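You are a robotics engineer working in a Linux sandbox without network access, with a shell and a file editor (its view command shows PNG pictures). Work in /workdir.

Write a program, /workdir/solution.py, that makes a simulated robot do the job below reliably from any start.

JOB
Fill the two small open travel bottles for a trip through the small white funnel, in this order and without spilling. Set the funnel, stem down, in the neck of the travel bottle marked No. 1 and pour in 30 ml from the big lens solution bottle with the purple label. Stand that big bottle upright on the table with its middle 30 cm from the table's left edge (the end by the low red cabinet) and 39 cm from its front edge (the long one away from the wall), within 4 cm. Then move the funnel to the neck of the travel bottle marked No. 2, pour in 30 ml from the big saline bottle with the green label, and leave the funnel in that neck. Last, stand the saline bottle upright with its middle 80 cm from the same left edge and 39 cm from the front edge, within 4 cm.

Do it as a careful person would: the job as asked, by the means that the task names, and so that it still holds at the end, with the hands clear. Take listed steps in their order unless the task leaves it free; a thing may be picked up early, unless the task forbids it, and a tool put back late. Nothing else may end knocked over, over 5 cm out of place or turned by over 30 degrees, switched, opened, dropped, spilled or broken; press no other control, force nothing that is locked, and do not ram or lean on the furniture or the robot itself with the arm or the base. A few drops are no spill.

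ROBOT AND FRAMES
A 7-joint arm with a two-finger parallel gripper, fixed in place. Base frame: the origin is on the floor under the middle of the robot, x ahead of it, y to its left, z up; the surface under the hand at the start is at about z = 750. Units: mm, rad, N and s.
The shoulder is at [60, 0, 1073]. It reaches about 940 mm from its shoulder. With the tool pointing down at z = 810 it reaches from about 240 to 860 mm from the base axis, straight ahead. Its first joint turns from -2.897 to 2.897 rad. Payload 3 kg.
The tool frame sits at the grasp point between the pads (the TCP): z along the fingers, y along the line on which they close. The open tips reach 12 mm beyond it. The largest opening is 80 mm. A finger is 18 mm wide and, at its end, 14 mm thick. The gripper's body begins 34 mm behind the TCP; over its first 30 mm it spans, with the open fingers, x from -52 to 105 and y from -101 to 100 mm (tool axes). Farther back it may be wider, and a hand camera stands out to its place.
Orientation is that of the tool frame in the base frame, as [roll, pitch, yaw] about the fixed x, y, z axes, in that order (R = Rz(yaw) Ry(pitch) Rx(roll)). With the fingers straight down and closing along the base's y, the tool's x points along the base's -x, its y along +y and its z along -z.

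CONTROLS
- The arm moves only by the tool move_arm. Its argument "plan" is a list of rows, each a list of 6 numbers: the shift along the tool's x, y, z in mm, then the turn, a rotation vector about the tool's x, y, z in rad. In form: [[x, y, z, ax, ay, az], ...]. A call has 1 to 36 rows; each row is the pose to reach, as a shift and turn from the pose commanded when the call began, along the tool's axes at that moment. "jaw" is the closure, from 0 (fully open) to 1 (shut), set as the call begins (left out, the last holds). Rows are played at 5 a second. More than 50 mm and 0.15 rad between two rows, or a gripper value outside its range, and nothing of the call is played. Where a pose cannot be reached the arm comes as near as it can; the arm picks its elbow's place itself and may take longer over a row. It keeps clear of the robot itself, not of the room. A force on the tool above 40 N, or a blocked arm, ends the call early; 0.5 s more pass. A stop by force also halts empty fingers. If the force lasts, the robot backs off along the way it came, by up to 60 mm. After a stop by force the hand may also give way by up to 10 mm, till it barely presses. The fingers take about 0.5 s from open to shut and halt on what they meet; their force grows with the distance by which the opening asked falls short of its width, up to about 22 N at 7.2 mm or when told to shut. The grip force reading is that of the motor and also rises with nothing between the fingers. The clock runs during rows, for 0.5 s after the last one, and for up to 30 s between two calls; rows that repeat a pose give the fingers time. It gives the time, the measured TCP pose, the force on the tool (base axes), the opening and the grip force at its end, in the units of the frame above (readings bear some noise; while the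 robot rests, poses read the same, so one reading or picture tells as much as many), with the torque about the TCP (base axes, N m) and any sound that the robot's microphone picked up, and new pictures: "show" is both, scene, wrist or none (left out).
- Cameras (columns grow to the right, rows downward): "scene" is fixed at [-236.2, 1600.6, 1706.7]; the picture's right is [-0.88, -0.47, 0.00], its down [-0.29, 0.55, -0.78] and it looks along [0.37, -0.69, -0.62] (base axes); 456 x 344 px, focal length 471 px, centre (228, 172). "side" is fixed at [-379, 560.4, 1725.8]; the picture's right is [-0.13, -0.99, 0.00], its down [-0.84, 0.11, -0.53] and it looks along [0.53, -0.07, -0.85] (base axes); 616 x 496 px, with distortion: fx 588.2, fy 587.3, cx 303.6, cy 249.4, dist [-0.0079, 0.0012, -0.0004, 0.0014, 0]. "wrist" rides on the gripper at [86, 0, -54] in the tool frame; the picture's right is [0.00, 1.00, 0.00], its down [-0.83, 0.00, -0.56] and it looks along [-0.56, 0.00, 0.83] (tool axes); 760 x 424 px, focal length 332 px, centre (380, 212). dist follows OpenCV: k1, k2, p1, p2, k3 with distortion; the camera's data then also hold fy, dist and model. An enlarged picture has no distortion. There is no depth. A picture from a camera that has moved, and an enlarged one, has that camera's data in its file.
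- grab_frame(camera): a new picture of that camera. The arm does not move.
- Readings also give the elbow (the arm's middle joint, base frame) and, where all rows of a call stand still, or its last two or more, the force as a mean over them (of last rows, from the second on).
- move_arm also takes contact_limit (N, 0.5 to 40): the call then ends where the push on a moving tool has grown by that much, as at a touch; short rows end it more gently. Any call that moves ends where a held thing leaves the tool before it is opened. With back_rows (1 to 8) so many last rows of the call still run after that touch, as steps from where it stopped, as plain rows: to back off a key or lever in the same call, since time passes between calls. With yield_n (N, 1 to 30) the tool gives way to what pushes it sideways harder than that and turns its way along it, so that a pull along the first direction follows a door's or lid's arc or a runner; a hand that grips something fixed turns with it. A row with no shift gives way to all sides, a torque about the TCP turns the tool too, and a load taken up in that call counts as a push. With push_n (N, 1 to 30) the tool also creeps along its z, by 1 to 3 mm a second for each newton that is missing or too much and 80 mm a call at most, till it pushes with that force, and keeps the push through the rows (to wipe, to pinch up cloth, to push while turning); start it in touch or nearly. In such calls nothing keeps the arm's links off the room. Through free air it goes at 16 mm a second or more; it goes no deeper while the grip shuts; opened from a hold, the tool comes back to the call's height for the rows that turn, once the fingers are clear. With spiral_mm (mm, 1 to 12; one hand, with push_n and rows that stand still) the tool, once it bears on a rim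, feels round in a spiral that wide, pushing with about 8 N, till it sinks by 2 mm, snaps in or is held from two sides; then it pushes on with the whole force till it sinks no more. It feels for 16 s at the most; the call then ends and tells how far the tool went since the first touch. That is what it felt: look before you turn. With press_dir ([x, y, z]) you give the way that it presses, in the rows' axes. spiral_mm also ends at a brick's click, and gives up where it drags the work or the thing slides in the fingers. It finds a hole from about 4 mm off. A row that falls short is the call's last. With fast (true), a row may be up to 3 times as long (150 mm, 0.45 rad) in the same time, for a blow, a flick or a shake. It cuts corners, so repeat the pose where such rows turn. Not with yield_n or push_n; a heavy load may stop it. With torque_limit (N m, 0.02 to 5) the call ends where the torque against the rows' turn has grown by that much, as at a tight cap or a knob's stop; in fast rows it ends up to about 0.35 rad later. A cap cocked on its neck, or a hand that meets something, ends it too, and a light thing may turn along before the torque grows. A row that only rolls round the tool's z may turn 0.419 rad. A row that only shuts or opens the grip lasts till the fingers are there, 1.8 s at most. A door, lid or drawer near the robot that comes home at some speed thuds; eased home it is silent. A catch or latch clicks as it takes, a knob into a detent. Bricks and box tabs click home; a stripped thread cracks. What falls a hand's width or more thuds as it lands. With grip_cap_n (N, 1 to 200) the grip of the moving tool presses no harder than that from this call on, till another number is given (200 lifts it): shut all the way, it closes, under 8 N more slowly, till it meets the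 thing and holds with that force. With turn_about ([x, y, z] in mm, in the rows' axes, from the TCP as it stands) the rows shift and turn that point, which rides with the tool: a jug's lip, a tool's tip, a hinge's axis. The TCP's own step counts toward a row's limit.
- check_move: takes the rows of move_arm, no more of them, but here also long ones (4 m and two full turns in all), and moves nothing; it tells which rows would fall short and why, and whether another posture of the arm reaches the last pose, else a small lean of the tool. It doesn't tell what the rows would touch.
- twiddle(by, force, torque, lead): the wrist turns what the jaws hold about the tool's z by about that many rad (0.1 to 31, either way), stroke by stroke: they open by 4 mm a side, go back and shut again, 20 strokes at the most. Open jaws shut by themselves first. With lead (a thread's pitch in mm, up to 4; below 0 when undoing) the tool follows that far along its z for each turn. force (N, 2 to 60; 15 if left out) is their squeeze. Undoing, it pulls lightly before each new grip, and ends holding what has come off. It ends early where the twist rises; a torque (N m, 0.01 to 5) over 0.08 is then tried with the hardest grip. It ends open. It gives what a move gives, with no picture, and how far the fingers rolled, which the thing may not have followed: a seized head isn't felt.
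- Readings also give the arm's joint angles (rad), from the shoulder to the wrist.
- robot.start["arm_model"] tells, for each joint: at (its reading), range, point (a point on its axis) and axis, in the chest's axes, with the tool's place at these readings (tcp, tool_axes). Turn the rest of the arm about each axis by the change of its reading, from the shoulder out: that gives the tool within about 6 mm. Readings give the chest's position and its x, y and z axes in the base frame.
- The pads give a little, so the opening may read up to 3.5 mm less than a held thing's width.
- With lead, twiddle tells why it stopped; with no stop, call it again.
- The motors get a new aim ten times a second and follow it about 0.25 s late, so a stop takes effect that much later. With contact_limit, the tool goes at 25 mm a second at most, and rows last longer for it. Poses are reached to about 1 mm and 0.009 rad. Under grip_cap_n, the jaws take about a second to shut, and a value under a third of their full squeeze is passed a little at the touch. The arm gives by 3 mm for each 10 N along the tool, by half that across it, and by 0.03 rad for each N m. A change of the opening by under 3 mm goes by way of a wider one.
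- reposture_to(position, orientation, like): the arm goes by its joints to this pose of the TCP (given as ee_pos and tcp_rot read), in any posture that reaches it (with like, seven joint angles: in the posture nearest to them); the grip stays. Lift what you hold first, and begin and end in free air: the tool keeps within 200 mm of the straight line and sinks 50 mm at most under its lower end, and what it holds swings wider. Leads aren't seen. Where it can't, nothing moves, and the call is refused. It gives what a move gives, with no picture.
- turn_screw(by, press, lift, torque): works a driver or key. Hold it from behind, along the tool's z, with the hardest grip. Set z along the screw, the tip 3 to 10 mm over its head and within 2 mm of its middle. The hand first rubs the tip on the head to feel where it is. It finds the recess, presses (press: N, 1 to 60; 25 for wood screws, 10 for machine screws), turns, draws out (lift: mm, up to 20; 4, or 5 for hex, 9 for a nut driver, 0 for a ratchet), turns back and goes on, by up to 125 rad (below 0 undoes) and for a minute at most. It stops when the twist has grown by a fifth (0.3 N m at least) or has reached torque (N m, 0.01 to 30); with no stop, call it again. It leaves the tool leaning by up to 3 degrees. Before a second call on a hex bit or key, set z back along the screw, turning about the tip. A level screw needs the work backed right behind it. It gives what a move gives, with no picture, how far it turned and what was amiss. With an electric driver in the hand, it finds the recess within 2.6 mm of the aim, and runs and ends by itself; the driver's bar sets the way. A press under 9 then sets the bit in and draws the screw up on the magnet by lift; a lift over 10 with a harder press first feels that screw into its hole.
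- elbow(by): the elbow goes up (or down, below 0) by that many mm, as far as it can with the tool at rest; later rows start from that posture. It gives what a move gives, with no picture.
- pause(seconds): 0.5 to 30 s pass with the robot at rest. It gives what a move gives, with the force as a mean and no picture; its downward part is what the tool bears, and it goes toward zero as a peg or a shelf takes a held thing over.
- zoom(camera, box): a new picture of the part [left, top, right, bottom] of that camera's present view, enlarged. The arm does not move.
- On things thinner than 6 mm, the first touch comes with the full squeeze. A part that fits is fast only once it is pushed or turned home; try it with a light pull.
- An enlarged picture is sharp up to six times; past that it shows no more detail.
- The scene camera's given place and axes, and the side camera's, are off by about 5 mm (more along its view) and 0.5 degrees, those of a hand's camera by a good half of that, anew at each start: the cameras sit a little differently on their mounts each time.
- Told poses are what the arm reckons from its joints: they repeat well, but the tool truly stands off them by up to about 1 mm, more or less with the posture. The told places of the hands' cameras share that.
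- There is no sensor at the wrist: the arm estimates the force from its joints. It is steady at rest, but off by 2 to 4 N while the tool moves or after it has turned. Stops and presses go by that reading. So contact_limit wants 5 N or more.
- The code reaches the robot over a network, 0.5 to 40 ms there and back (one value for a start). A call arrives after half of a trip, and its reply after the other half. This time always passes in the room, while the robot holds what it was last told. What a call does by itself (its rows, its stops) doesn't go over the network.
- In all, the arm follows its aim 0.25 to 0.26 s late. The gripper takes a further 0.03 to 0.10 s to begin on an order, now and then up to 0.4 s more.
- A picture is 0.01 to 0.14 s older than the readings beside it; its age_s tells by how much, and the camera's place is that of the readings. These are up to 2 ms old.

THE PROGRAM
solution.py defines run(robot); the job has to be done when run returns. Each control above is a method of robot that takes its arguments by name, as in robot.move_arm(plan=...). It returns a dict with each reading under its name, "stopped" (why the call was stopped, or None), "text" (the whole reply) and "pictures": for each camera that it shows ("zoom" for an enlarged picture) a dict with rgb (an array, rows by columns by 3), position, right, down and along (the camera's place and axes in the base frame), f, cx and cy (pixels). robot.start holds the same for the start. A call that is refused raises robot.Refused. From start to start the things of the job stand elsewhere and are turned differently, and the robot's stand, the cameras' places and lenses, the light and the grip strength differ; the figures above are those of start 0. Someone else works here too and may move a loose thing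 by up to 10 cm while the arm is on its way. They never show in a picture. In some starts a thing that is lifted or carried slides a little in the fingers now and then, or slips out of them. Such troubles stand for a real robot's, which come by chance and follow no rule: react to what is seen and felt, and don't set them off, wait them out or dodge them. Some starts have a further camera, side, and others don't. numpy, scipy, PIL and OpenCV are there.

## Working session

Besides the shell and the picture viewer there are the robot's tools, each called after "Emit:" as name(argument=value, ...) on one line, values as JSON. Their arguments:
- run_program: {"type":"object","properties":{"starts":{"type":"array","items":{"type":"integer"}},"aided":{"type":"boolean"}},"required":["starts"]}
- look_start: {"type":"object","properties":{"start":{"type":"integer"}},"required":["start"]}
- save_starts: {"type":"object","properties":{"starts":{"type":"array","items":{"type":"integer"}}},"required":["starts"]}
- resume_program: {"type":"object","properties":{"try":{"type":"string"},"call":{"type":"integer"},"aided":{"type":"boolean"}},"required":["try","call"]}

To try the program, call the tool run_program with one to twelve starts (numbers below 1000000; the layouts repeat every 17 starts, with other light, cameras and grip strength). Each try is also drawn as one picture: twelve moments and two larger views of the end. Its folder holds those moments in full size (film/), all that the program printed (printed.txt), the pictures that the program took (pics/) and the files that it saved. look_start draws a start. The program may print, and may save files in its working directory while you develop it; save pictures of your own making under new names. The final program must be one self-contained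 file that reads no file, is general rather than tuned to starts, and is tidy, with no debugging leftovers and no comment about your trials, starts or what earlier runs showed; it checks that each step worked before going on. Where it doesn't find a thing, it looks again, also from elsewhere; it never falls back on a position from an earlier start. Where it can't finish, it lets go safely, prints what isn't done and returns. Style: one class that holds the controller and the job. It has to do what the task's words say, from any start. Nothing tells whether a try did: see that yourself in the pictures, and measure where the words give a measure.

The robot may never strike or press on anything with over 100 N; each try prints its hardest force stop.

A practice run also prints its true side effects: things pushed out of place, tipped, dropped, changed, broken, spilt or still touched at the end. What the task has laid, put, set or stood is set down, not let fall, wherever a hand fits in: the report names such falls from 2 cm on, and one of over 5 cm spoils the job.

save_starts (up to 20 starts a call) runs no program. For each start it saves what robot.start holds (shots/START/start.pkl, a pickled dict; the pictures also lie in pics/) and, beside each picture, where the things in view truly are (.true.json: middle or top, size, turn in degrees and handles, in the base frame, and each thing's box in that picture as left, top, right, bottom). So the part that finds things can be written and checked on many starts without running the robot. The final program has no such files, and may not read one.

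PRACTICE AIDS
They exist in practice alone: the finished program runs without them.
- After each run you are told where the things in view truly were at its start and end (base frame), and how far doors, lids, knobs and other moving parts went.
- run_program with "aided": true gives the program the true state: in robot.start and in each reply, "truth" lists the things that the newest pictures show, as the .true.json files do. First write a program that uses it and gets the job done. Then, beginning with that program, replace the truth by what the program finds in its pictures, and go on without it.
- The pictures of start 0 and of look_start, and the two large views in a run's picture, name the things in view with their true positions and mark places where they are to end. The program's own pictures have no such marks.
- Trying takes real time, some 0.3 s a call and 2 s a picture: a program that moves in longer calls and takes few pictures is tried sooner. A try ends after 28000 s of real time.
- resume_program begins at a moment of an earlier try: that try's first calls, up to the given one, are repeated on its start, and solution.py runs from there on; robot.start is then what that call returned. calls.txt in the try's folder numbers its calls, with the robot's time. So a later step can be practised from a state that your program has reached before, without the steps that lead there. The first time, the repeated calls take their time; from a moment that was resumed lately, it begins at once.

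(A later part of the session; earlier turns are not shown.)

```bash
cd /workdir; sed -n 470,860p dev/core.py
```

```text
            tone = np.log(view["rgb"][..., :2].astype(np.float32).sum(2) + 8)
            tone = np.nan_to_num(self.lookup(tone, pixels), nan=5)
            mean = cv2.GaussianBlur(tone * seen, (0, 0), 5) / (cv2.GaussianBlur(seen, (0, 0), 5) + 1e-6)
            whole = cv2.erode(seen, np.ones((2 * half + 1,) * 2), borderValue=0) > 0
            maps.append(((cv2.GaussianBlur(tone, (0, 0), 0.9) - mean) * seen, whole, pixels))
        matches, wide, plane = [], half + reach, self.table[:3, :2].T
        for a, b in combinations(range(len(views)), 2):
            both, rows = (maps[a][1] & maps[b][1])[wide:-wide:30, wide:-wide:30], []
            for j, i in np.argwhere(both) * 30 + wide:
                score = cv2.matchTemplate(maps[b][0][j - wide:j + wide + 1, i - wide:i + wide + 1],
                                          maps[a][0][j - half:j + half + 1, i - half:i + half + 1],
                                          cv2.TM_CCOEFF_NORMED)
                row, column = np.unravel_index(score.argmax(), score.shape)
                if score.max() < 0.6 or min(row, column) == 0 or max(row, column) == 2 * reach:
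                    continue
                peak = score[row - 1:row + 2, column - 1:column + 2]
                twist = (peak[0, 0] + peak[2, 2] - peak[0, 2] - peak[2, 0]) / 4
                bend = -np.array([[peak[1] @ (1, -2, 1), twist], [twist, peak[:, 1] @ (1, -2, 1)]])
                if np.linalg.eigvalsh(bend)[0] < 1e-3:
                    continue
                slope = np.array([peak[1, 2] - peak[1, 0], peak[2, 1] - peak[0, 1]]) / 2
                shift = (np.array([column, row]) - reach + np.linalg.solve(bend, slope)) * cell
                rows.append((maps[a][2][j, i], self.project(views[b], grid[j, i] + shift @ plane),
                             np.linalg.cholesky(bend / np.trace(bend)).T @ plane))
            if rows:
                matches.append((a, b, *map(np.array, zip(*rows))))
        return matches

    def calibrate(self, views):
        """Finds how the wrist camera sits on its mount, and the table's height, from the wood grain."""
        def misfit(x):
            cameras, height = [self.remount(view, x) for view in views], self.table[2, 3] + x[6]
            gaps = [np.einsum("nij,nj->ni", weights, self.cast(cameras[a], first, height)
                              - self.cast(cameras[b], second, height)).ravel()
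                    for a, b, first, second, weights in matches]
            return np.concatenate(gaps + [0.3 * x / (8, 8, 8, 0.02, 0.02, 0.02, 2)])

        x = np.zeros(7)
        for reach in (9, 3):
            matches = self.grain_matches([self.remount(view, x) for view in views],
                                         self.table[2, 3] + x[6], reach)
            x = least_squares(misfit, x, loss="soft_l1", f_scale=0.3, x_scale=[1] * 3 + [0.003] * 3 + [1]).x
        self.mount = x[:6]
        self.table[2, 3] += x[6]
        return [self.remount(view, x) for view in views]

    def overview(self, veer):
        """Pictures of the table from several sides, with the fingers and the funnel in them blanked."""
        views, balls = [], self.HAND[:6].copy()
        balls[:, 1] -= np.sign(balls[:, 1]) * (80 - self.reply["finger_gap"]) / 2
        if self.held:
            balls = np.r_[balls, self.load_balls(self.held, self.in_hand)]
        for along, across, heading, dip, distance in self.OVERVIEWS:
            if self.aim(self.on_table(along, across), self.heading(heading + veer), np.radians(dip), distance):
                view, centres = self.snap(), self.apply(self.tool, balls[:, :3])
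                radii = 1.3 * balls[:, 3] * view["f"] / ((centres - view["position"]) @ view["along"])
                for pixel, radius in zip(self.project(view, centres).astype(int).tolist(), radii):
                    cv2.circle(view["blue"], pixel, int(radius), np.nan, -1)
                views.append(view)
        return views

    # ---------------------------------------------------------------- finding things

    def presence(self, views, kind, points):
        """How well the views show the outline of an upright thing standing at each point."""
        total, count = 0, 2 * len(self.MARKS[kind])
        for view in views:
            toward = self.unit((view["position"] - points) * (1, 1, 0))
            aside = np.cross(UP, toward)
            for (degrees, height, radius), side in product(self.MARKS[kind], (1, -1)):
                out = np.cos(np.radians(degrees)) * toward + side * np.sin(np.radians(degrees)) * aside
                inner, outer = (self.lookup(view["blue"], self.project(view, points + height * UP + r * out))
                                for r in (radius - 3, radius + 3))
                step = np.tanh((inner - outer) / (0.5 if kind == "funnel" else 0.15))
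                total, count = total + np.nan_to_num(step), count + np.isfinite(step)
        return total / count

    def search(self, views, kind, points, count, avoid=()):
        """Up to count places among a grid of points at which things of a kind stand."""
        score, found = self.presence(views, kind, points), []
        for place, radius in avoid:
            score[np.linalg.norm((points - place)[..., :2], axis=-1) < radius] = 0
        while len(found) < count and score.max() > 0.3:
            place = points.reshape(-1, 3)[score.argmax()]
            score[np.linalg.norm(points - place, axis=-1) < 1.8 * self.BULK[kind][0][0]] = 0
            found.append(self.fit(views, kind, self.pose(place), 5)[0][:3, 3])
        return found

    def outline(self, view, kind, pose):
        """Points of a thing's outline, 1 mm apart, and their outward normals in the picture.

        The fingers squeeze the funnel oval along its y, most at the rim.
        """
        held = kind == "near funnel" and self.held == "funnel"
        squeeze = held * (0.02 + 0.0007 * self.reply["grasp_force"]) / self.FUNNEL_HEIGHT
        angles = np.linspace(0, 2 * np.pi, 72, endpoint=False)
        ring = np.c_[np.cos(angles), np.sin(angles), 0 * angles]
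        hulls, points, normals = [], [], []
        for part in self.SHAPES[kind]:
            corners = self.apply(pose, np.concatenate([z * UP + r * ring * (1, 1 - squeeze * z, 0) for z, r in part]))
            corners += np.maximum(0, 5 - (corners - view["position"]) @ view["along"])[:, None] * view["along"]
            pixels = self.project(view, corners).astype(np.float32)
            hull = cv2.convexHull(pixels, returnPoints=False)[:, 0]
            hulls.append((corners[hull], pixels[hull], np.sign(part[0][1])))
        for corners, pixels, solid in hulls:
            sides, flat = np.roll(corners, -1, 0) - corners, np.roll(pixels, -1, 0) - pixels
            lengths = np.linalg.norm(flat, axis=1) * ((corners - view["position"]) @ view["along"]) / view["f"]
            run = np.r_[0, np.cumsum(lengths)]
            ticks = np.arange(0, run[-1])
            side = np.searchsorted(run, ticks, "right") - 1
            samples = corners[side] + sides[side] * ((ticks - run[side]) / lengths[side])[:, None]
            spots = self.project(view, samples)
            out = self.unit(np.c_[flat[side, 1], -flat[side, 0]])
            out *= solid * np.sign(((spots - pixels.mean(0)) * out).sum(1))[:, None]
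            others = [other for _, other, _ in hulls if other is not pixels and solid > 0]
            free = [all(cv2.pointPolygonTest(other, spot, False) < 0 for other in others) for spot in spots.tolist()]
            points.append(samples[free])
            normals.append(out[free])
        return np.concatenate(points), np.concatenate(normals)

    def edge_strength(self, view, kind, points, normals, offsets, blur):
        """How sharply the blue falls at each offset outward from each outline point.

        Before a pale wall, a big bottle may be the darker of the two.
        """
        scale = view["f"] / ((points - view["position"]) @ view["along"])
        pixels = self.project(view, points)[:, None] + offsets[:, None] * (normals * scale[:, None])[:, None]
        blue, width = self.lookup(view["blue"], pixels), max(3, 7 / np.median(scale), 7 * blur)
        fall = -10 * width * gaussian_filter1d(blue, width, axis=1, order=1)
        if kind == "big":
            fall = np.where(np.roll(blue, -12, 1) > 0.7, 1.5 * np.abs(fall), fall)
        return np.tanh(np.maximum(fall, 0)), scale

    def fit(self, views, kind, pose, reach, shifts=(X, Y), tilts=(), pivot=0.0):
        """Shifts and tilts a thing onto its outline in the views; gives its pose and the fit's quality."""
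        def strength(x):
            position = np.clip((x @ effect.T - offsets[0]) / 0.1, 0, len(offsets) - 1.001)
            index, rows = position.astype(int), np.arange(len(effect))
            share = position - index
            return (edges[rows, index] * (1 - share) + edges[rows, index + 1] * share).mean(-1)

        for stage, extent in enumerate((reach, 2.0, 1.0)):
            offsets = np.arange(-1.5 * extent - 2, 1.5 * extent + 2, 0.1)
            centre, effect, edges = self.apply(pose, pivot * UP), [], []
            for view in views:
                points, normals = self.outline(view, kind, pose)
                values, scale = self.edge_strength(view, kind, points, normals, offsets, extent / 10)
                seen = np.isfinite(values[:, len(offsets) // 2])
                motions = list(shifts) + [np.cross(tilt, points - centre) / 50 for tilt in tilts]
                moved = [self.project(view, points + 0.1 * m) - self.project(view, points) for m in motions]
                effect.append(((np.array(moved) * normals).sum(2) * 10 / scale).T[seen])
                edges.append(np.nan_to_num(values[seen]))
            effect, edges = np.concatenate(effect), np.concatenate(edges)
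            if len(effect) < 30:
                return pose, 0.0
            x = np.zeros(effect.shape[1])
            if stage == 0:
                trials = np.zeros((31 * 31, len(x)))
                trials[:, :2] = list(product(np.linspace(-extent, extent, 31), repeat=2))
                x = trials[strength(trials).argmax()]
            simplex = np.vstack([x, x + 0.2 * extent * np.eye(len(x))])
            x = minimize(lambda x: -strength(x), x, method="Nelder-Mead",
                         options=dict(initial_simplex=simplex, xatol=0.01, fatol=1e-5)).x
            axes = self.turn(x[len(shifts):] @ np.reshape(tilts, (-1, 3)), 1 / 50) @ pose[:3, :3]
            pose = self.pose(centre + x[:len(shifts)] @ np.array(shifts) - pivot * axes[:, 2], axes)
        return pose, strength(x)

    def purple_over_green(self, view, place):
        """Above 0 where a big bottle shows a purple label, below where a green one, else 0."""
        toward = view["position"] - place
        angles, heights = np.arctan2(toward[1], toward[0]) + np.linspace(-1.2, 1.2, 40), np.arange(20, 64, 2)
        red, green, blue = self.lookup(view["smooth"], self.project(view, self.wall(place, 33, angles, heights))).T
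        purple, green = (red > 1.3 * green) & (blue > 0.95 * green), green > 1.1 * np.maximum(red, blue)
        return (purple.mean() - green.mean()) * (max(purple.mean(), green.mean()) > 0.05)

    @staticmethod
    def wall(place, radius, angles, heights):
        """Points on an upright cylinder, a row for each height."""
        around = radius * np.c_[np.cos(angles), np.sin(angles), 0 * angles]
        return place + around + heights[:, None, None] * UP

    @staticmethod
    def sketch(line, width, box, blur):
        """A dark stroke within a box, at 8 pixels to the mm."""
        image = np.zeros((int((box[3] - box[1]) * 32), int((box[2] - box[0]) * 32)), np.uint8)
        cv2.polylines(image, [np.int32((np.array(line) - box[:2]) * 32)], False, 255, int(width * 32))
        image = cv2.resize(image.astype(np.float32), None, fx=0.25, fy=0.25, interpolation=cv2.INTER_AREA)
        return -cv2.GaussianBlur(image, (0, 0), blur)

    def one_over_two(self, view, place):
        """Above 0 where a travel bottle's sticker reads 1, below where it reads 2, else 0."""
        place = self.fit([view], "small", self.pose(place), 3)[0][:3, 3]
        toward = view["position"] - place
        angles = np.arctan2(toward[1], toward[0]) + np.arange(-26, 24, 0.125) / 16.9
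        wall = self.wall(place, 16.9, angles, np.arange(44, 14, -0.125))
        flat = np.nan_to_num(self.lookup(view["smooth"], self.project(view, wall)))
        flat = cv2.GaussianBlur(flat[..., 1] + flat[..., 2], (0, 0), 1)
        frame, found = self.sketch(self.FRAME, 1.25, (-8, -5.75, 1.75, 5.75), 2.2), []
        for shear in (-0.12, 0, 0.12):
            image = cv2.warpAffine(flat, np.array([[1, 0, 0], [shear, 1.0, -200 * shear]]), flat.shape[::-1],
                                   borderMode=cv2.BORDER_REPLICATE)
            _, score, _, (column, row) = cv2.minMaxLoc(cv2.matchTemplate(image, frame, cv2.TM_CCOEFF_NORMED))
            found.append((score, image[row + 22:row + 74, column + 14:column + 56]))
        score, window = max(found, key=lambda entry: entry[0])
        one, two = (max(cv2.matchTemplate(window, self.sketch(digit, 0.6, (-5.5, -2, -1.75, 2.75), blur),
                                          cv2.TM_CCOEFF_NORMED).max() for blur in (1.8, 3))
                    for digit in self.DIGITS)
        return one - two + 0.08 if score > 0.72 and max(one, two) > 0.78 else 0.0

    def tell_apart(self, kind, places, views):
        """Puts two like bottles in order: by one that has stayed put, else by reading them from round about."""
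        names = [name for name in self.KINDS if self.KINDS[name] == kind]
        for order in (places, places[::-1]):
            if any(np.linalg.norm(self.places.get(name, np.inf) - place) < 15 for name, place in zip(names, order)):
                return dict(zip(names, order))
        judge = self.purple_over_green if kind == "big" else self.one_over_two
        evidence = sum(judge(view, places[0]) - judge(view, places[1]) for view in views)
        for count, degrees in enumerate((90, 170, 10, 240, 310, 130, 50, 205, 340, 275, 190, 110)):
            if abs(evidence) > 0.4:
                break
            target = places[(count + self.setbacks) % 2] + 40 * UP
            if self.aim(target, self.heading(degrees + 15 * self.setbacks), np.radians(50), 300):
                for sign, place in zip((1, -1), places):
                    if np.linalg.norm(place - self.tool[:3, 3]) < 420 and self.in_view(place + 40 * UP):
                        evidence += sign * judge(self.close_up(place + 40 * UP, 48), place)
        if abs(evidence) < 0.15:
            raise RuntimeError(f"{' and '.join(names)} could not be told apart")
        return dict(zip(names, places[::1 if evidence > 0 else -1]))

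    def find_fallen(self, views, grid, avoid):
        """The pose of the funnel if it lies on its side at one of the whitest points of a grid."""
        white = np.array([self.lookup(view["blue"], self.project(view, grid + 20 * UP)) for view in views])
        white = cv2.GaussianBlur(np.where(np.isfinite(white).sum(0) > 2, np.fmin.reduce(white), 0), (0, 0), 2)
        avoid, fits = list(avoid), []
        for _ in range(4):
            for place, radius in avoid:
                white[np.linalg.norm(grid - place, axis=-1) < radius] = 0
            place = grid.reshape(-1, 3)[white.argmax()]
            avoid.append((place, 50))
            for axes in self.turn(UP, np.arange(10) * np.pi / 5) @ self.turn(Y, self.LYING):
                pose = self.pose(place + 19.6 * UP - 42 * axes[:, 2], axes)
                fits.append(self.fit(views, "funnel", pose, 9, (X, Y), (UP,), 42))
        pose, quality = max(fits, key=lambda entry: entry[1])
        return pose if quality > 0.5 else None

    def find_things(self, views):
        """Finds all bottles and the funnel in the views; tells whether none is missing."""
        grid = self.on_table(np.arange(100, 1130, 4), np.arange(20, 515, 4)[:, None])
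        big, small, others = self.search(views, "big", grid, 2), [], {}
        avoid = [(place, 48) for place in big]
        if self.held is None:
            seats = np.array([grid + height * UP for height in (self.IN_CUP, self.IN_NECK)])
            for funnel in self.search(views, "funnel", seats, 1, avoid):
                others["funnel"], stand = funnel, np.r_[funnel[:2], self.table[2, 3]]
                avoid.append((stand, 35))
                if funnel[2] - stand[2] > self.IN_NECK / 2:
                    small.append(self.fit(views, "small", self.pose(stand), 3)[0][:3, 3])
                else:
                    others["cup"] = stand
        small += self.search(views, "small", grid, 2 - len(small), avoid)
        if len(big + small) < 4 or not (others or self.held):
            return False
        self.places.update(others)
        self.strangers = [(place, "big") for place in big] + [(place, "small") for place in small]
        self.places.update(self.tell_apart("big", big, views))
        self.places.update(self.tell_apart("small", small, []))
        self.strangers = []
        return True

    def survey(self):
        """Finds the table and the things on it, from more and more sides till nothing is missing."""
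        fixed, views = [self.develop(picture) for picture in self.robot.start["pictures"].values()], []
        for veer in (0, 35, -35):
            if not self.edges_seen:
                self.find_table(fixed + views)
            views += self.overview(veer + (0, 18, -18)[self.setbacks % 3])
            if not self.edges_seen:
                self.fit_edges(views)
                views = self.calibrate(views)
                self.edges_seen = self.fit_edges(views)
            if self.edges_seen and self.find_things(views):
                return
        raise RuntimeError("not all things were found standing on the table")

    def confirm(self, name, view, slack=4.5):
        """Measures a standing bottle, which has to be where it was."""
        pose, quality = self.fit([view], self.KINDS[name], self.pose(self.places[name]), slack + 2)
        if quality < 0.3 or np.linalg.norm(pose[:3, 3] - self.places[name]) > slack:
            raise RuntimeError(f"the {name} is not where it was")
        self.places[name] = pose[:3, 3]

    def see_held(self, *earlier):
        """Measures what the fingers hold, which may have slid or swung; gives the picture."""
        big, fits = self.held != "funnel", []
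        kind, pivot, least_gap = ("big", 110, 60) if big else ("near funnel", 50, 40)
        view = self.snap() if big else self.close_up(self.apply(self.carried(), 33 * UP), 48)
        views = [self.remount(dict(other, told=self.camera), self.mount) for other in (view, *earlier)]
        guesses = [(0, 0, 2)] + [(swing, 0, 9) for swing in (0, 0.1, -0.1, 0.2, -0.2)] + big * [(0, 18, 9), (0, 36, 9)]
        for swing, slide, reach in guesses:
            grip = self.pose(np.zeros(3), self.turn(Y, swing)) @ self.in_hand @ self.pose(-slide * UP)
            grip, quality = self.fit(views, kind, grip, reach, (X, UP, Y), (Y, np.cross(Y, grip[:3, 2])), pivot)
            length, angle = self.span(grip, self.in_hand)
            fits.append((quality - 0.04 * min(1, max(length / 4, angle / 0.05)), grip))
        quality, grip = max(fits, key=lambda entry: entry[0])
        if quality < 0.4 or self.reply["finger_gap"] < least_gap:
            raise RuntimeError(f"the {self.held} is not seen in the fingers")
        self.in_hand = grip
        return view

    def carried(self):
        """The pose of what the fingers hold."""
        return self.tool @ self.in_hand

    # ---------------------------------------------------------------- the funnel

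    def from_above(self, point, count=24):
        """Poses of the tool pointing down at a point, turned in all ways."""
        return self.pose(point, self.facing(np.arange(count) * 2 * np.pi / count, np.pi / 2))

    def rim(self):
        return self.places["funnel"] + self.FUNNEL_HEIGHT * UP

    def see_funnel(self, slack=6):
        """Measures the funnel's rim from close by; it has to be upright and where it was."""
        view = self.close_up(self.rim() - 10 * UP, 50)
        pose, quality = self.fit([view], "near funnel", self.pose(self.places["funnel"]), slack + 2,
                                 (X, Y, UP), (X, Y), self.FUNNEL_HEIGHT)
        shift = self.apply(pose, self.FUNNEL_HEIGHT * UP) - self.rim()
        if quality < 0.55 or np.linalg.norm(shift) > slack:
            raise RuntimeError("the funnel is not where it should be")
        self.places["funnel"] = self.places["funnel"] + shift

    def follow_funnel(self, view, slack):
        """Gives how far from its place the funnel is seen; beyond the slack, moves the place and its bottle's."""
        place, ticks = self.places["funnel"], np.arange(-135, 136, 3)
        grid = place + np.stack(np.broadcast_arrays(ticks, ticks[:, None], 0), -1)
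        fits = [self.fit([view], "funnel", self.pose(guess), 5)
                for guess in [place] + self.search([view], "funnel", grid, 1)]
        pose, quality = max(fits, key=lambda entry: entry[1])
        if quality < 0.5:
            raise RuntimeError("the funnel is not to be seen in the bottle's neck")
        shift = pose[:3, 3] - place
        if np.linalg.norm(shift) > slack:
            self.places.update({name: self.places[name] + shift for name in self.under_funnel()})
        return np.linalg.norm(shift)

    def take_funnel(self):
        grasps, stands = self.from_above(self.rim() - self.RIM_DEPTH * UP), self.under_funnel()
        hovers = self.shifted(grasps, 50 * UP)
        q, index = self.postures(hovers)
        _, cost = self.rehearse(q, [hovers[index], grasps[index]], ignore=stands)
        cost += 0.1 * np.abs(q - self.q).sum(1) + 0.3 * np.abs(q[:, 4])
        choice = self.best(cost, 1, "take the funnel")[0]
        self.travel(hovers[index[choice]], q[choice])
        for height in (22, 0):
            self.see_funnel()
            grasp = self.pose(self.rim() - self.RIM_DEPTH * UP, grasps[index[choice], :3, :3])
            self.move(self.shifted(grasp, height * UP), speed=60)
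        self.grip(0, force=6)
        if not 44 < self.reply["finger_gap"] < 54:
            raise RuntimeError("the fingers missed the funnel")
        self.grip(0)
        self.held, self.taken_from = "funnel", self.places.pop("funnel")
        self.in_hand = np.linalg.inv(self.tool) @ self.pose(self.taken_from, grasp[:3, :3] * (1, -1, -1))
        for stand in stands:
            if self.KINDS[stand] == "small":
                self.free_stem(stand)
        self.move(self.shifted(grasp, 60 * UP), speed=50)
        self.see_held()

    def free_stem(self, bottle):
        """Draws the stem a little way out of a neck, and rocks it loose if the bottle comes along."""
        seat, place = self.tool, self.places[bottle]
        for _ in range(5):
            self.move(self.shifted(seat, 9 * UP), speed=10)
            view = self.close_up(place + 40 * UP, 45)
            pose, _ = self.fit([view], "small", self.pose(place + 4 * UP), 7, (UP, seat[:3, 1]))
            if pose[2, 3] - place[2] < 4:
                return
            low = self.shifted(seat, 3 * UP)
            self.play([low] * 2 + [self.shifted(low, self.turn(UP, a)[:, 0] * 2) for a in np.arange(28) * 1.2] + [low])
        raise RuntimeError(f"the funnel sticks in {bottle}")

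    def under_funnel(self):
        """The funnel and what it stands in."""
        funnel = self.places.get("funnel", np.inf)
        return [name for name, place in self.places.items() if np.linalg.norm((place - funnel)[:2]) < 15]

    def carry_funnel(self, stand):
        """Brings the funnel over a stand, turned so that the camera sees bare table behind the stem."""
        load, place = self.load_balls(self.held, self.in_hand), self.places[stand]
```

```bash
cd /workdir; sed -n 860,1310p dev/core.py
```

```text
        load, place = self.load_balls(self.held, self.in_hand), self.places[stand]
        seats = self.from_above(place + (self.seat_height(stand) + self.FUNNEL_HEIGHT) * UP)
        hovers = self.shifted(seats, 48 * UP)
        behind = place - 65 * seats[:, :3, 0]
        clutter = sum(np.maximum(0, 1 - np.linalg.norm(behind - other, axis=1) / 90)
                      for name, other in self.places.items() if name != stand)
        ways = []
        for height in (170, 240):
            up = self.pose(np.r_[self.tool[:2, 3], self.table[2, 3] + height], self.tool[:3, :3])
            over = self.shifted(hovers, (up[2, 3] - hovers[0, 2, 3]) * UP)
            q, cost = self.rehearse(np.tile(self.q, (len(seats), 1)), [up, over, hovers], load, [stand])
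            cost += self.rehearse(q, [hovers, seats], None, [stand])[1]
            cost += 0.1 * np.abs(q - self.q).sum(1) + height / 100 + 4 * clutter
            ways += zip(cost, [up] * len(cost), over, hovers)
        way = ways[self.best(np.array([way[0] for way in ways]), 1, "carry the funnel")[0]]
        self.move(*way[1:], speed=110)

    def seat_height(self, stand):
        return self.IN_CUP if stand == "cup" else self.IN_NECK

    def see_mouth(self, bottle):
        """Measures a travel bottle's mouth and the stem in the fingers, from over it and from both sides."""
        hover, mouths, stems = self.tool, [], []
        self.confirm(bottle, self.close_up(self.places[bottle] + 55 * UP, 55))
        mouth = self.places[bottle] + self.SMALL_HEIGHT * UP
        for side in (-1, 1):
            self.move(self.shifted(hover, 35 * side * hover[:3, 1]), speed=100)
            mouths.append(self.close_up(mouth, 22))
            stems.append(self.see_held())
        self.move(hover, speed=100)
        self.see_held(*stems)
        mouth, quality = self.fit(mouths, "mouth", self.pose(mouth), 2, (X, Y, UP))
        if quality < 0.5:
            raise RuntimeError(f"the mouth of {bottle} is not seen")
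        return mouth[:3, 3]

    def funnel_has_slid(self):
        """Tells whether the funnel has slid in the fingers; the finer measure taken before is kept."""
        grip = self.in_hand
        self.see_held()
        seen, self.in_hand = self.in_hand, grip
        return self.span(seen, grip)[0] > 2.5

    def upright_at(self, tip):
        """The nearest pose of the tool that has the funnel upright with its tip at a point."""
        axes = self.carried()[:3, :3]
        lean = self.turn(self.unit(np.cross(axes[:, 2], UP)), np.arccos(min(1, axes[2, 2])))
        return self.holding(tip, lean @ axes)

    def enter_mouth(self, mouth):
        """Lines the stem up just over the mouth and tries it; tells whether it went in."""
        self.move(self.upright_at(mouth + 12 * UP), speed=60)
        for count in range(5):
            if self.funnel_has_slid():
                return False
            miss = mouth + 3 * UP - self.carried()[:3, 3]
            if count == 4 or (np.linalg.norm(miss[:2]) < 0.5 and abs(miss[2]) < 1.5):
                break
            self.nudge(miss * (1, 1, 0) + max(0, miss[2] + 8) * UP, min(miss[2], -8) * UP)
        for step, depth in ((miss[2] - 7, 2.3), (-4, 5.5), (-8, 13)):
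            self.nudge(step * UP)
            if self.carried()[2, 3] > mouth[2] - depth:
                return False
        return True

    def put_funnel(self, bottle):
        self.carry_funnel(bottle)
        hover = self.tool
        for attempt in range(9):
            probe = 0.6 * np.sqrt(max(0, attempt - 1)) * self.turn(UP, 2.4 * attempt)[:, 0]
            if self.enter_mouth(self.see_mouth(bottle) + probe):
                break
            self.move(self.pose(np.r_[self.tool[:2, 3], hover[2, 3]], self.tool[:3, :3]), speed=50)
        else:
            raise RuntimeError(f"the funnel's stem does not go into {bottle}")
        self.see_held()
        self.confirm(bottle, self.close_up(self.places[bottle] + 45 * UP, 55))
        if np.linalg.norm((self.carried()[:3, 3] - self.places[bottle])[:2]) > 6:
            raise RuntimeError(f"the funnel's stem is beside {bottle}")
        self.release(self.places[bottle] + self.IN_NECK * UP)
        self.move(self.shifted(self.tool, 45 * UP), speed=60)
        self.see_funnel()

    def return_funnel(self):
        """Sets the funnel down in its cup."""
        self.carry_funnel("cup")
        self.move(self.upright_at(self.places["cup"] + (self.IN_CUP + 6) * UP), speed=25, contact_limit=6)
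        self.release(self.places["cup"] + self.IN_CUP * UP)
        self.move(self.shifted(self.tool, 60 * UP), speed=60)

    # ---------------------------------------------------------------- the big bottles

    def holding(self, origin, axes):
        """The tool's pose that puts the thing in the hand at an origin with these axes."""
        return self.pose(origin, axes) @ np.linalg.inv(self.in_hand)

    def side_grip(self, height):
        """A big bottle's pose in level fingers that hold it at a height."""
        return self.pose((-height, 0, self.GRIP_DEPTH), self.facing(0, 0))

    def standing(self, place, heading, height=0.0, back=0.0):
        axes = self.turn(UP, heading)
        return self.holding(place + height * UP - back * axes[..., 0], axes)

    def gauging(self, way):
        """The pose in which the camera sees the levels in both bottles."""
        axes = self.turn(UP, way[..., 0])
        origin = self.rim() - 210 * axes[..., 0] + 190 * way[..., 2:] * axes[..., 1]
        origin[..., 2] = self.table[2, 3] + self.CARRY + 6
        return self.holding(origin, axes @ self.turn(Y, 0.17))

    def pouring(self, way, tilt, short=9.0, above=15.0):
        """The pose with the bottle tilted, its lip short of the funnel's middle and above its rim."""
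        heading, swing = way[..., 0], way[..., 1]
        toward = self.turn(UP, heading + swing)[..., 0]
        axes = self.turn(np.cross(UP, toward), tilt) @ self.turn(UP, heading)
        lip = self.LIP * self.turn(UP, swing)[..., 0] + self.BIG_HEIGHT * UP
        lip = np.einsum("...ij,...j->...i", axes, lip)
        return self.holding(self.rim() - short * toward + above * UP - lip, axes)

    def ready(self, way, tilt):
        """The poses on the way to pouring: upright beside the funnel, and tilted short of the flow."""
        tilted = self.pouring(way, tilt, 13, 25)
        origin = tilted[..., :3, 3].copy()
        origin[..., 2] = self.table[2, 3]
        return self.standing(origin, way[..., 0], self.CARRY), tilted

    def lifted(self, tool):
        """The poses above these at which the bottle clears the small things."""
        bottom = (tool @ self.in_hand)[..., 2:3, 3]
        return self.shifted(tool, (self.table[2, 3] + self.CARRY - bottom) * UP)

    def plan_pours(self, q, starts, bottle, count):
        """Ways to pour (heading, swing of the spout, side to gauge from) that follow on each start."""
        options = np.array(list(product(np.radians(np.arange(0, 360, 15)),
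                                        np.radians((-78, -60, -45, 45, 60, 78)), (-1, 1))))
        ahead = starts[:, :2, 2] @ np.array([np.cos(options[:, 0]), np.sin(options[:, 0])])
        source, option = np.nonzero(ahead > -0.45)
        ways, load = options[option], self.load_balls(bottle, self.in_hand)
        gauge, (upright, tilted) = self.gauging(ways), self.ready(ways, np.radians(66))
        q, cost = self.rehearse(q[source], [starts[source], gauge, upright], load, [bottle])
        for beyond in (0, 280):  # The level shows best with wood behind it.
            spot = self.apply(np.linalg.inv(self.table) @ gauge @ self.in_hand, beyond * X)[:, :2]
            cost += 1.5 * np.clip(1 - np.minimum(spot, self.TABLE - spot).min(1) / 130, 0, 1)
        keep = cost < 100
        source, ways, q, cost, upright, tilted = (a[keep] for a in (source, ways, q, cost, upright, tilted))
        self.best(cost, 1, f"pour from the {bottle}")
        keys = [upright, tilted, self.pouring(ways, np.radians(75)), self.pouring(ways, np.radians(86))]
        cost += 2 * self.rehearse(q, keys, load, [bottle] + self.under_funnel())[1]
        cost += np.abs(np.abs(ways[:, 1]) - np.radians(60))
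        order = self.best(cost, count, f"pour from the {bottle}")
        return source[order], ways[order], q[order], upright[order], cost[order]

    def plan_stands(self, q, starts, bottle, goal, refuge):
        """Ways that follow on each start to stand the bottle at its goal, a little beside it, or at a refuge."""
        spots = np.r_[[goal], goal + 16 * self.turn(UP, np.arange(4) * np.pi / 2)[..., 0], [refuge]]
        source, heading, spot = np.array(list(np.ndindex(len(q), 30, len(spots)))).T
        heading = heading * np.pi / 15
        keep = (starts[source, :2, 2] * np.c_[np.cos(heading), np.sin(heading)]).sum(1) > -0.45
        source, heading, spot = source[keep], heading[keep], spot[keep]
        places = spots[spot]
        down = self.standing(places, heading)
        keys = [starts[source], self.lifted(down), down, self.standing(places, heading, 0, 45),
                self.standing(places, heading, 90, 90)]
        ends, cost = self.rehearse(q[source], keys[:3], self.load_balls(bottle, self.in_hand), [bottle])
        cost += self.rehearse(ends, keys[2:], None, [bottle])[1] + 0.05 * np.abs(ends - q[source]).sum(1)
        return source, places, heading, cost + np.array([0, 0.7, 0.7, 0.7, 0.7, 40])[spot]

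    def plan_grasp(self, bottle, goal):
        """The heading and posture for the grasp from which pouring and standing go best."""
        headings, place = np.radians(np.arange(0, 360, 10)), self.places[bottle]
        q, index = self.postures(self.standing(place, headings, 80, 100))
        headings = headings[index]
        keys = [self.standing(place, headings, *offset) for offset in ((80, 100), (0, 48), (0, 0), (self.CARRY, 0))]
        lifted, cost = self.rehearse(q, keys, None, [bottle])
        cost += 100 * (self.clearance(q) < 10)
        order = self.best(cost, len(cost), f"grasp the {bottle}")
        order = np.concatenate([order[side * q[order, 4] > 0][:12:2] for side in (-1, 1)])
        source, _, ends, poses, pour_cost = self.plan_pours(lifted[order], keys[-1][order], bottle, 200)
        source, first = np.unique(order[source], return_index=True)
        then, _, _, stand_cost = self.plan_stands(ends[first], poses[first], bottle, goal, place)
        total = (cost[source] + pour_cost[first])[then] + stand_cost
        choice = source[then[self.best(total, 1, f"stand the {bottle} at its place")[0]]]
        return headings[choice], q[choice]

    def take_bottle(self, bottle, goal):
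        self.in_hand = self.side_grip(self.GRIP_HEIGHT)
        heading, posture = self.plan_grasp(bottle, goal)
        self.travel(self.standing(self.places[bottle], heading, 80, 100), posture)
        self.confirm(bottle, self.snap())
        for back in (48, 0):
            self.move(self.standing(self.places[bottle], heading, 0, back), speed=70)
            self.confirm(bottle, self.snap())
        self.grip(0)
        if not 60 < self.reply["finger_gap"] < 70:
            raise RuntimeError(f"the fingers missed the {bottle}")
        self.held, self.taken_from = bottle, self.places.pop(bottle)
        self.in_hand = np.linalg.inv(self.tool) @ self.pose(self.taken_from, self.turn(UP, heading))
        self.in_hand[1, 3] = 0
        self.move(self.lifted(self.tool), speed=70)
        self.see_held()

    def choose_stand(self, goal, refuge):
        """The place and heading at which to stand the held bottle."""
        _, places, headings, cost = self.plan_stands(self.q[None], self.tool[None], self.held, goal, refuge)
        choice = self.best(cost, 1, f"stand the {self.held} down")[0]
        return places[choice], headings[choice]

    def leave_bottle(self, place, heading):
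        self.release(place)
        self.move(self.shifted(self.tool, 3 * UP - 45 * self.tool[:3, 2]), speed=50)
        self.move(self.standing(place, heading, 90, 90), speed=100)

    def stand_bottle(self, goal, refuge):
        bottle, (place, heading) = self.held, self.choose_stand(goal, refuge)
        for height in (self.CARRY, 16):
            self.move(self.standing(place, heading, height), speed=110, spin=0.4)
            self.see_held()
        for _ in range(3):
            self.move(self.standing(place, heading, -2), speed=10, contact_limit=6)
            self.see_held()
            if self.carried()[2, 3] < place[2] + 2.5:
                break
        else:
            raise RuntimeError(f"the {bottle} does not come down on the table")
        self.leave_bottle(place, heading)
        self.confirm(bottle, self.snap(), 8)

    def stand_by_feel(self):
        """Stands a bottle that has slid out of sight, maybe down to its neck, on the table close by."""
        self.in_hand = self.side_grip(self.BIG_HEIGHT + 10)
        below = self.apply(np.linalg.inv(self.table), self.tool[:3, 3])[:2]
        place, heading = self.choose_stand(self.on_table(*np.clip(below, 110, (1100, 480))), self.taken_from)
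        self.move(*(self.standing(place, heading, height) for height in (self.CARRY, 5)), speed=60, spin=0.3)
        for _ in range(6):
            height = self.tool[2, 3]
            self.move(self.standing(place, heading, -90), speed=12, contact_limit=6)
            if self.tool[2, 3] > height - 2:
                break
        self.leave_bottle(place, heading)

    # ---------------------------------------------------------------- dosing

    def bore(self):
        """Heights along a big bottle, half a mm apart, and its inner radius at each."""
        heights = np.arange(0.25, self.BIG_HEIGHT, 0.5)
        profile = np.array(self.SHAPES["big"][0] + [(134, self.LIP + self.WALL)])
        return heights, np.interp(heights, *profile.T) - self.WALL

    def volume(self, level):
        heights, radii = self.bore()
        return np.interp(level, heights + 0.25, np.cumsum(np.pi * radii ** 2) / 2000)

    def capacity(self, tilt):
        """What a big bottle holds at a tilt without running over."""
        heights, radii = self.bore()
        x = np.clip((self.LIP + (heights - self.BIG_HEIGHT) / np.tan(tilt)[..., None]) / radii, -1, 1)
        return (radii ** 2 * (np.arccos(x) - x * np.sqrt(1 - x ** 2))).sum(-1) / 2000

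    def tilt_for(self, volume):
        return brentq(lambda tilt: self.capacity(tilt) - volume, 0.3, 1.9)

    def outflow(self, volume, record, cling):
        """What runs over the lip during a record of times and tilts."""
        left, (times, tilts) = volume, np.array(record).T
        tilts = np.interp(np.arange(times[0], times[-1], 0.05), times, tilts)
        for capacity in self.capacity(np.subtract.outer(tilts, cling)):
            left = left - 0.05 * self.RUNOFF * np.maximum(0, left - capacity)
        return volume - left

    def level(self, view, pose, bore, levels, sector):
        """The height along a bottle's axis of the liquid's grey surface, and how plain its edge is."""
        angles, axis = np.linspace(-sector, sector, 90)[:, None], pose[:3, 2]
        aside = self.unit(np.cross(axis, pose[:3, 3] - view["position"]))
        ring = np.cos(angles) * np.cross(aside, axis) + np.sin(angles) * aside
        ring -= ring[:, 2:] / axis[2] * axis
        grey = cv2.GaussianBlur(view["smooth"][..., 1] / view["smooth"][..., 0], (0, 0), 0.8)
        middles = pose[:3, 3] + levels[:, None, None] * axis
        inner, outer = (self.lookup(grey, self.project(view, middles + r * ring)) for r in (bore - 0.5, bore + 0.5))
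        score = np.nan_to_num(np.tanh((inner - outer) / 0.12)).mean(1)
        weights = np.maximum(0, score - score.max() + 0.1) * (np.abs(levels - levels[score.argmax()]) < 1.5)
        return weights @ levels / weights.sum(), score.max()

    def gauge(self, way):
        """Goes to the gauging pose; gives the volume in the held bottle and how far the funnel has moved."""
        self.move(self.gauging(way), speed=110, spin=0.4)
        for _ in range(3):
            self.check(self.robot.pause(seconds=1.5))
            view = self.see_held()
            level, quality = self.level(view, self.carried(), self.BIG_BORE, np.arange(55, 115, 0.05), 1.0)
            if quality > 0.45:
                return self.volume(level), self.follow_funnel(view, 8)
        raise RuntimeError(f"the level in the {self.held} is not seen")

    def filling(self, small, given):
        """What a travel bottle holds: the mean of what was given and its own level, where that is plain."""
        area = np.pi * self.SMALL_BORE ** 2 / 1000
        view = self.close_up(self.places[small] + 50 * UP, 62)
        pose, _ = self.fit([view], "small", self.pose(self.places[small]), 3)
        levels = 1 + given / area + np.arange(-4, 4, 0.1)
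        level, quality = self.level(view, pose, self.SMALL_BORE, levels, np.pi)
        return (given + (level - 1) * area) / 2 if quality > 0.4 and given > 18 else given

    def tip(self, way, tilt, rows, wait=0):
        """Waits, then tilts the bottle about its lip; gives the times and tilts that it went through."""
        def lean():
            return np.arccos(self.carried()[2, 2])

        before, shares = lean(), np.r_[np.zeros(wait), np.arange(1, rows + 1) / rows]
        self.play(self.between(self.tool, self.pouring(way, tilt), shares))
        now = self.reply["time_s"]
        return [(now - 0.25 - 0.2 * rows, before), (now - 0.25, lean()), (now, lean())]

    def pour(self, way, volume, amount, cling):
        """Dips the bottle briefly, so that about that amount runs out; gives the times and tilts."""
        brink = self.tilt_for(volume) + cling
        upright, tilted = self.ready(way, brink - 0.145)
        self.move(upright, speed=110)
        try:
            self.move(tilted, speed=60, spin=0.3)
            if self.follow_funnel(self.see_held(), 0) > 8:
                raise RuntimeError("the funnel has moved")
            record = self.tip(way, brink - 0.035, 8)
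            record += self.tip(way, self.tilt_for(volume - min(22, 2 + 4.5 * amount)) + cling, 5)
            now, tilt = record[-1]
            waits = np.linspace(0, 1.5 * amount, 5)
            poured = [self.outflow(volume, record + [(end, tilt), (end + 0.6, tilt - 0.08)], cling)
                      for end in now + 0.3 + 0.2 * waits]
            record += self.tip(way, tilt - 0.08, 3, int(np.interp(amount, poured, waits)))
        finally:
            upright, tilted = self.ready(way, brink - 0.145)
            self.move(tilted, speed=12, spin=0.1)
            self.move(upright, speed=60, spin=0.35)
        return record

    def dose(self, small):
        """Pours in ever smaller portions, measuring after each and learning the brink, till the dose is in."""
        way, record, before = None, None, None
        clings = self.CLING + np.linspace(-0.03, 0.03, 41)
        misfit = ((clings - self.CLING) / 0.006) ** 2
        for _ in range(14):
            if way is None:
                way = self.plan_pours(self.q[None], self.tool[None], self.held, 1)[1][0]
            volume, moved = self.gauge(way)
            self.filled[small] = self.filling(small, self.full.setdefault(self.held, volume) - volume)
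            if not self.lacks(small):
                return
            if abs(self.in_hand[0, 3] + self.GRIP_HEIGHT) > 14 or self.in_hand[0, 2] < 0.99:
                raise RuntimeError(f"the {self.held} has slid too far in the fingers")
            if record:
                poured = before - volume
                misfit = 0.8 * misfit + ((self.outflow(before, record, clings) - poured) / (1 + poured / 20)) ** 2
            if moved > 8:
                way = record = None
                continue
            amount = 0.52 * (self.DOSE - self.filled[small]) + 0.7
            before, record = volume, self.pour(way, volume, amount, clings[misfit.argmin()])
        raise RuntimeError(f"the dose does not get into {small}")

    # ---------------------------------------------------------------- the job

    def lacks(self, small):
        return self.filled[small] < self.DOSE - self.DOSE_SLACK

    def astray(self, big, spot):
        return big not in self.places or np.linalg.norm(self.places[big] - self.on_table(*spot)) > self.PLACE_SLACK

    def undone(self):
        left = []
        for big, small, spot in self.ORDERS:
            if self.lacks(small):
                left.append(f"{small} has {self.filled[small]:.0f} of its {self.DOSE:.0f} ml")
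            if self.astray(big, spot):
                left.append(f"the {big} is not at its place")
        if small not in self.under_funnel():
            left.append(f"the funnel is not in {small}")
        return left

    def serve(self, big, small, spot):
        """Does what is left of one order."""
        if (self.lacks(small) or small == self.ORDERS[-1][1]) and small not in self.under_funnel():
            if self.held is None:
                self.take_funnel()
            self.put_funnel(small)
        if self.held is None and (self.lacks(small) or self.astray(big, spot)):
            self.take_bottle(big, self.on_table(*spot))
            if self.lacks(small):
                self.dose(small)
            self.stand_bottle(self.on_table(*spot), self.taken_from)

    def recover(self):
        """Sets down a bottle or a badly held funnel, opens empty fingers and raises the hand over all things."""
        self.note(self.robot.pause(seconds=1.0))
        if self.reply["finger_gap"] < 4:
            self.held = None
        try:
            if self.held:
                self.see_held()
        except RuntimeError:
            (self.return_funnel if self.held == "funnel" else self.stand_by_feel)()
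        for big, small, spot in self.ORDERS:
            if self.held == big and self.lacks(small):
                self.stand_bottle(self.taken_from, self.on_table(*spot))
            elif self.held == big:
                self.stand_bottle(self.on_table(*spot), self.taken_from)
        if self.held is None:
            self.grip(80)
        rise = self.BIG_HEIGHT + 40 - self.lowest(self.q[None])[0]
        if rise > 0:
            self.move(self.shifted(self.tool, rise * UP), speed=70)

    def work(self):
        for _ in range(self.ROUNDS):
            try:
                if self.table is not None:
                    self.recover()
                self.survey()
                if not self.undone():
                    return
                for order in self.ORDERS:
                    self.serve(*order)
                    if self.lacks(order[1]):
                        break
            except Exception as trouble:
                self.setback(trouble)
        self.give_up()

    def give_up(self):
        """Sets down what the hand holds and tells what is not done."""
        for _ in range(3):
            try:
                self.recover()
                if self.held:
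                    self.return_funnel()
                break
            except Exception as trouble:
                self.setback(trouble)
        print("Not done:", "; ".join(self.undone() or ["the last look at the table"]))

    def setback(self, trouble):
        self.setbacks += 1
        print("Setback:", trouble)


def run(robot):
    BottleFiller(robot).work()
```

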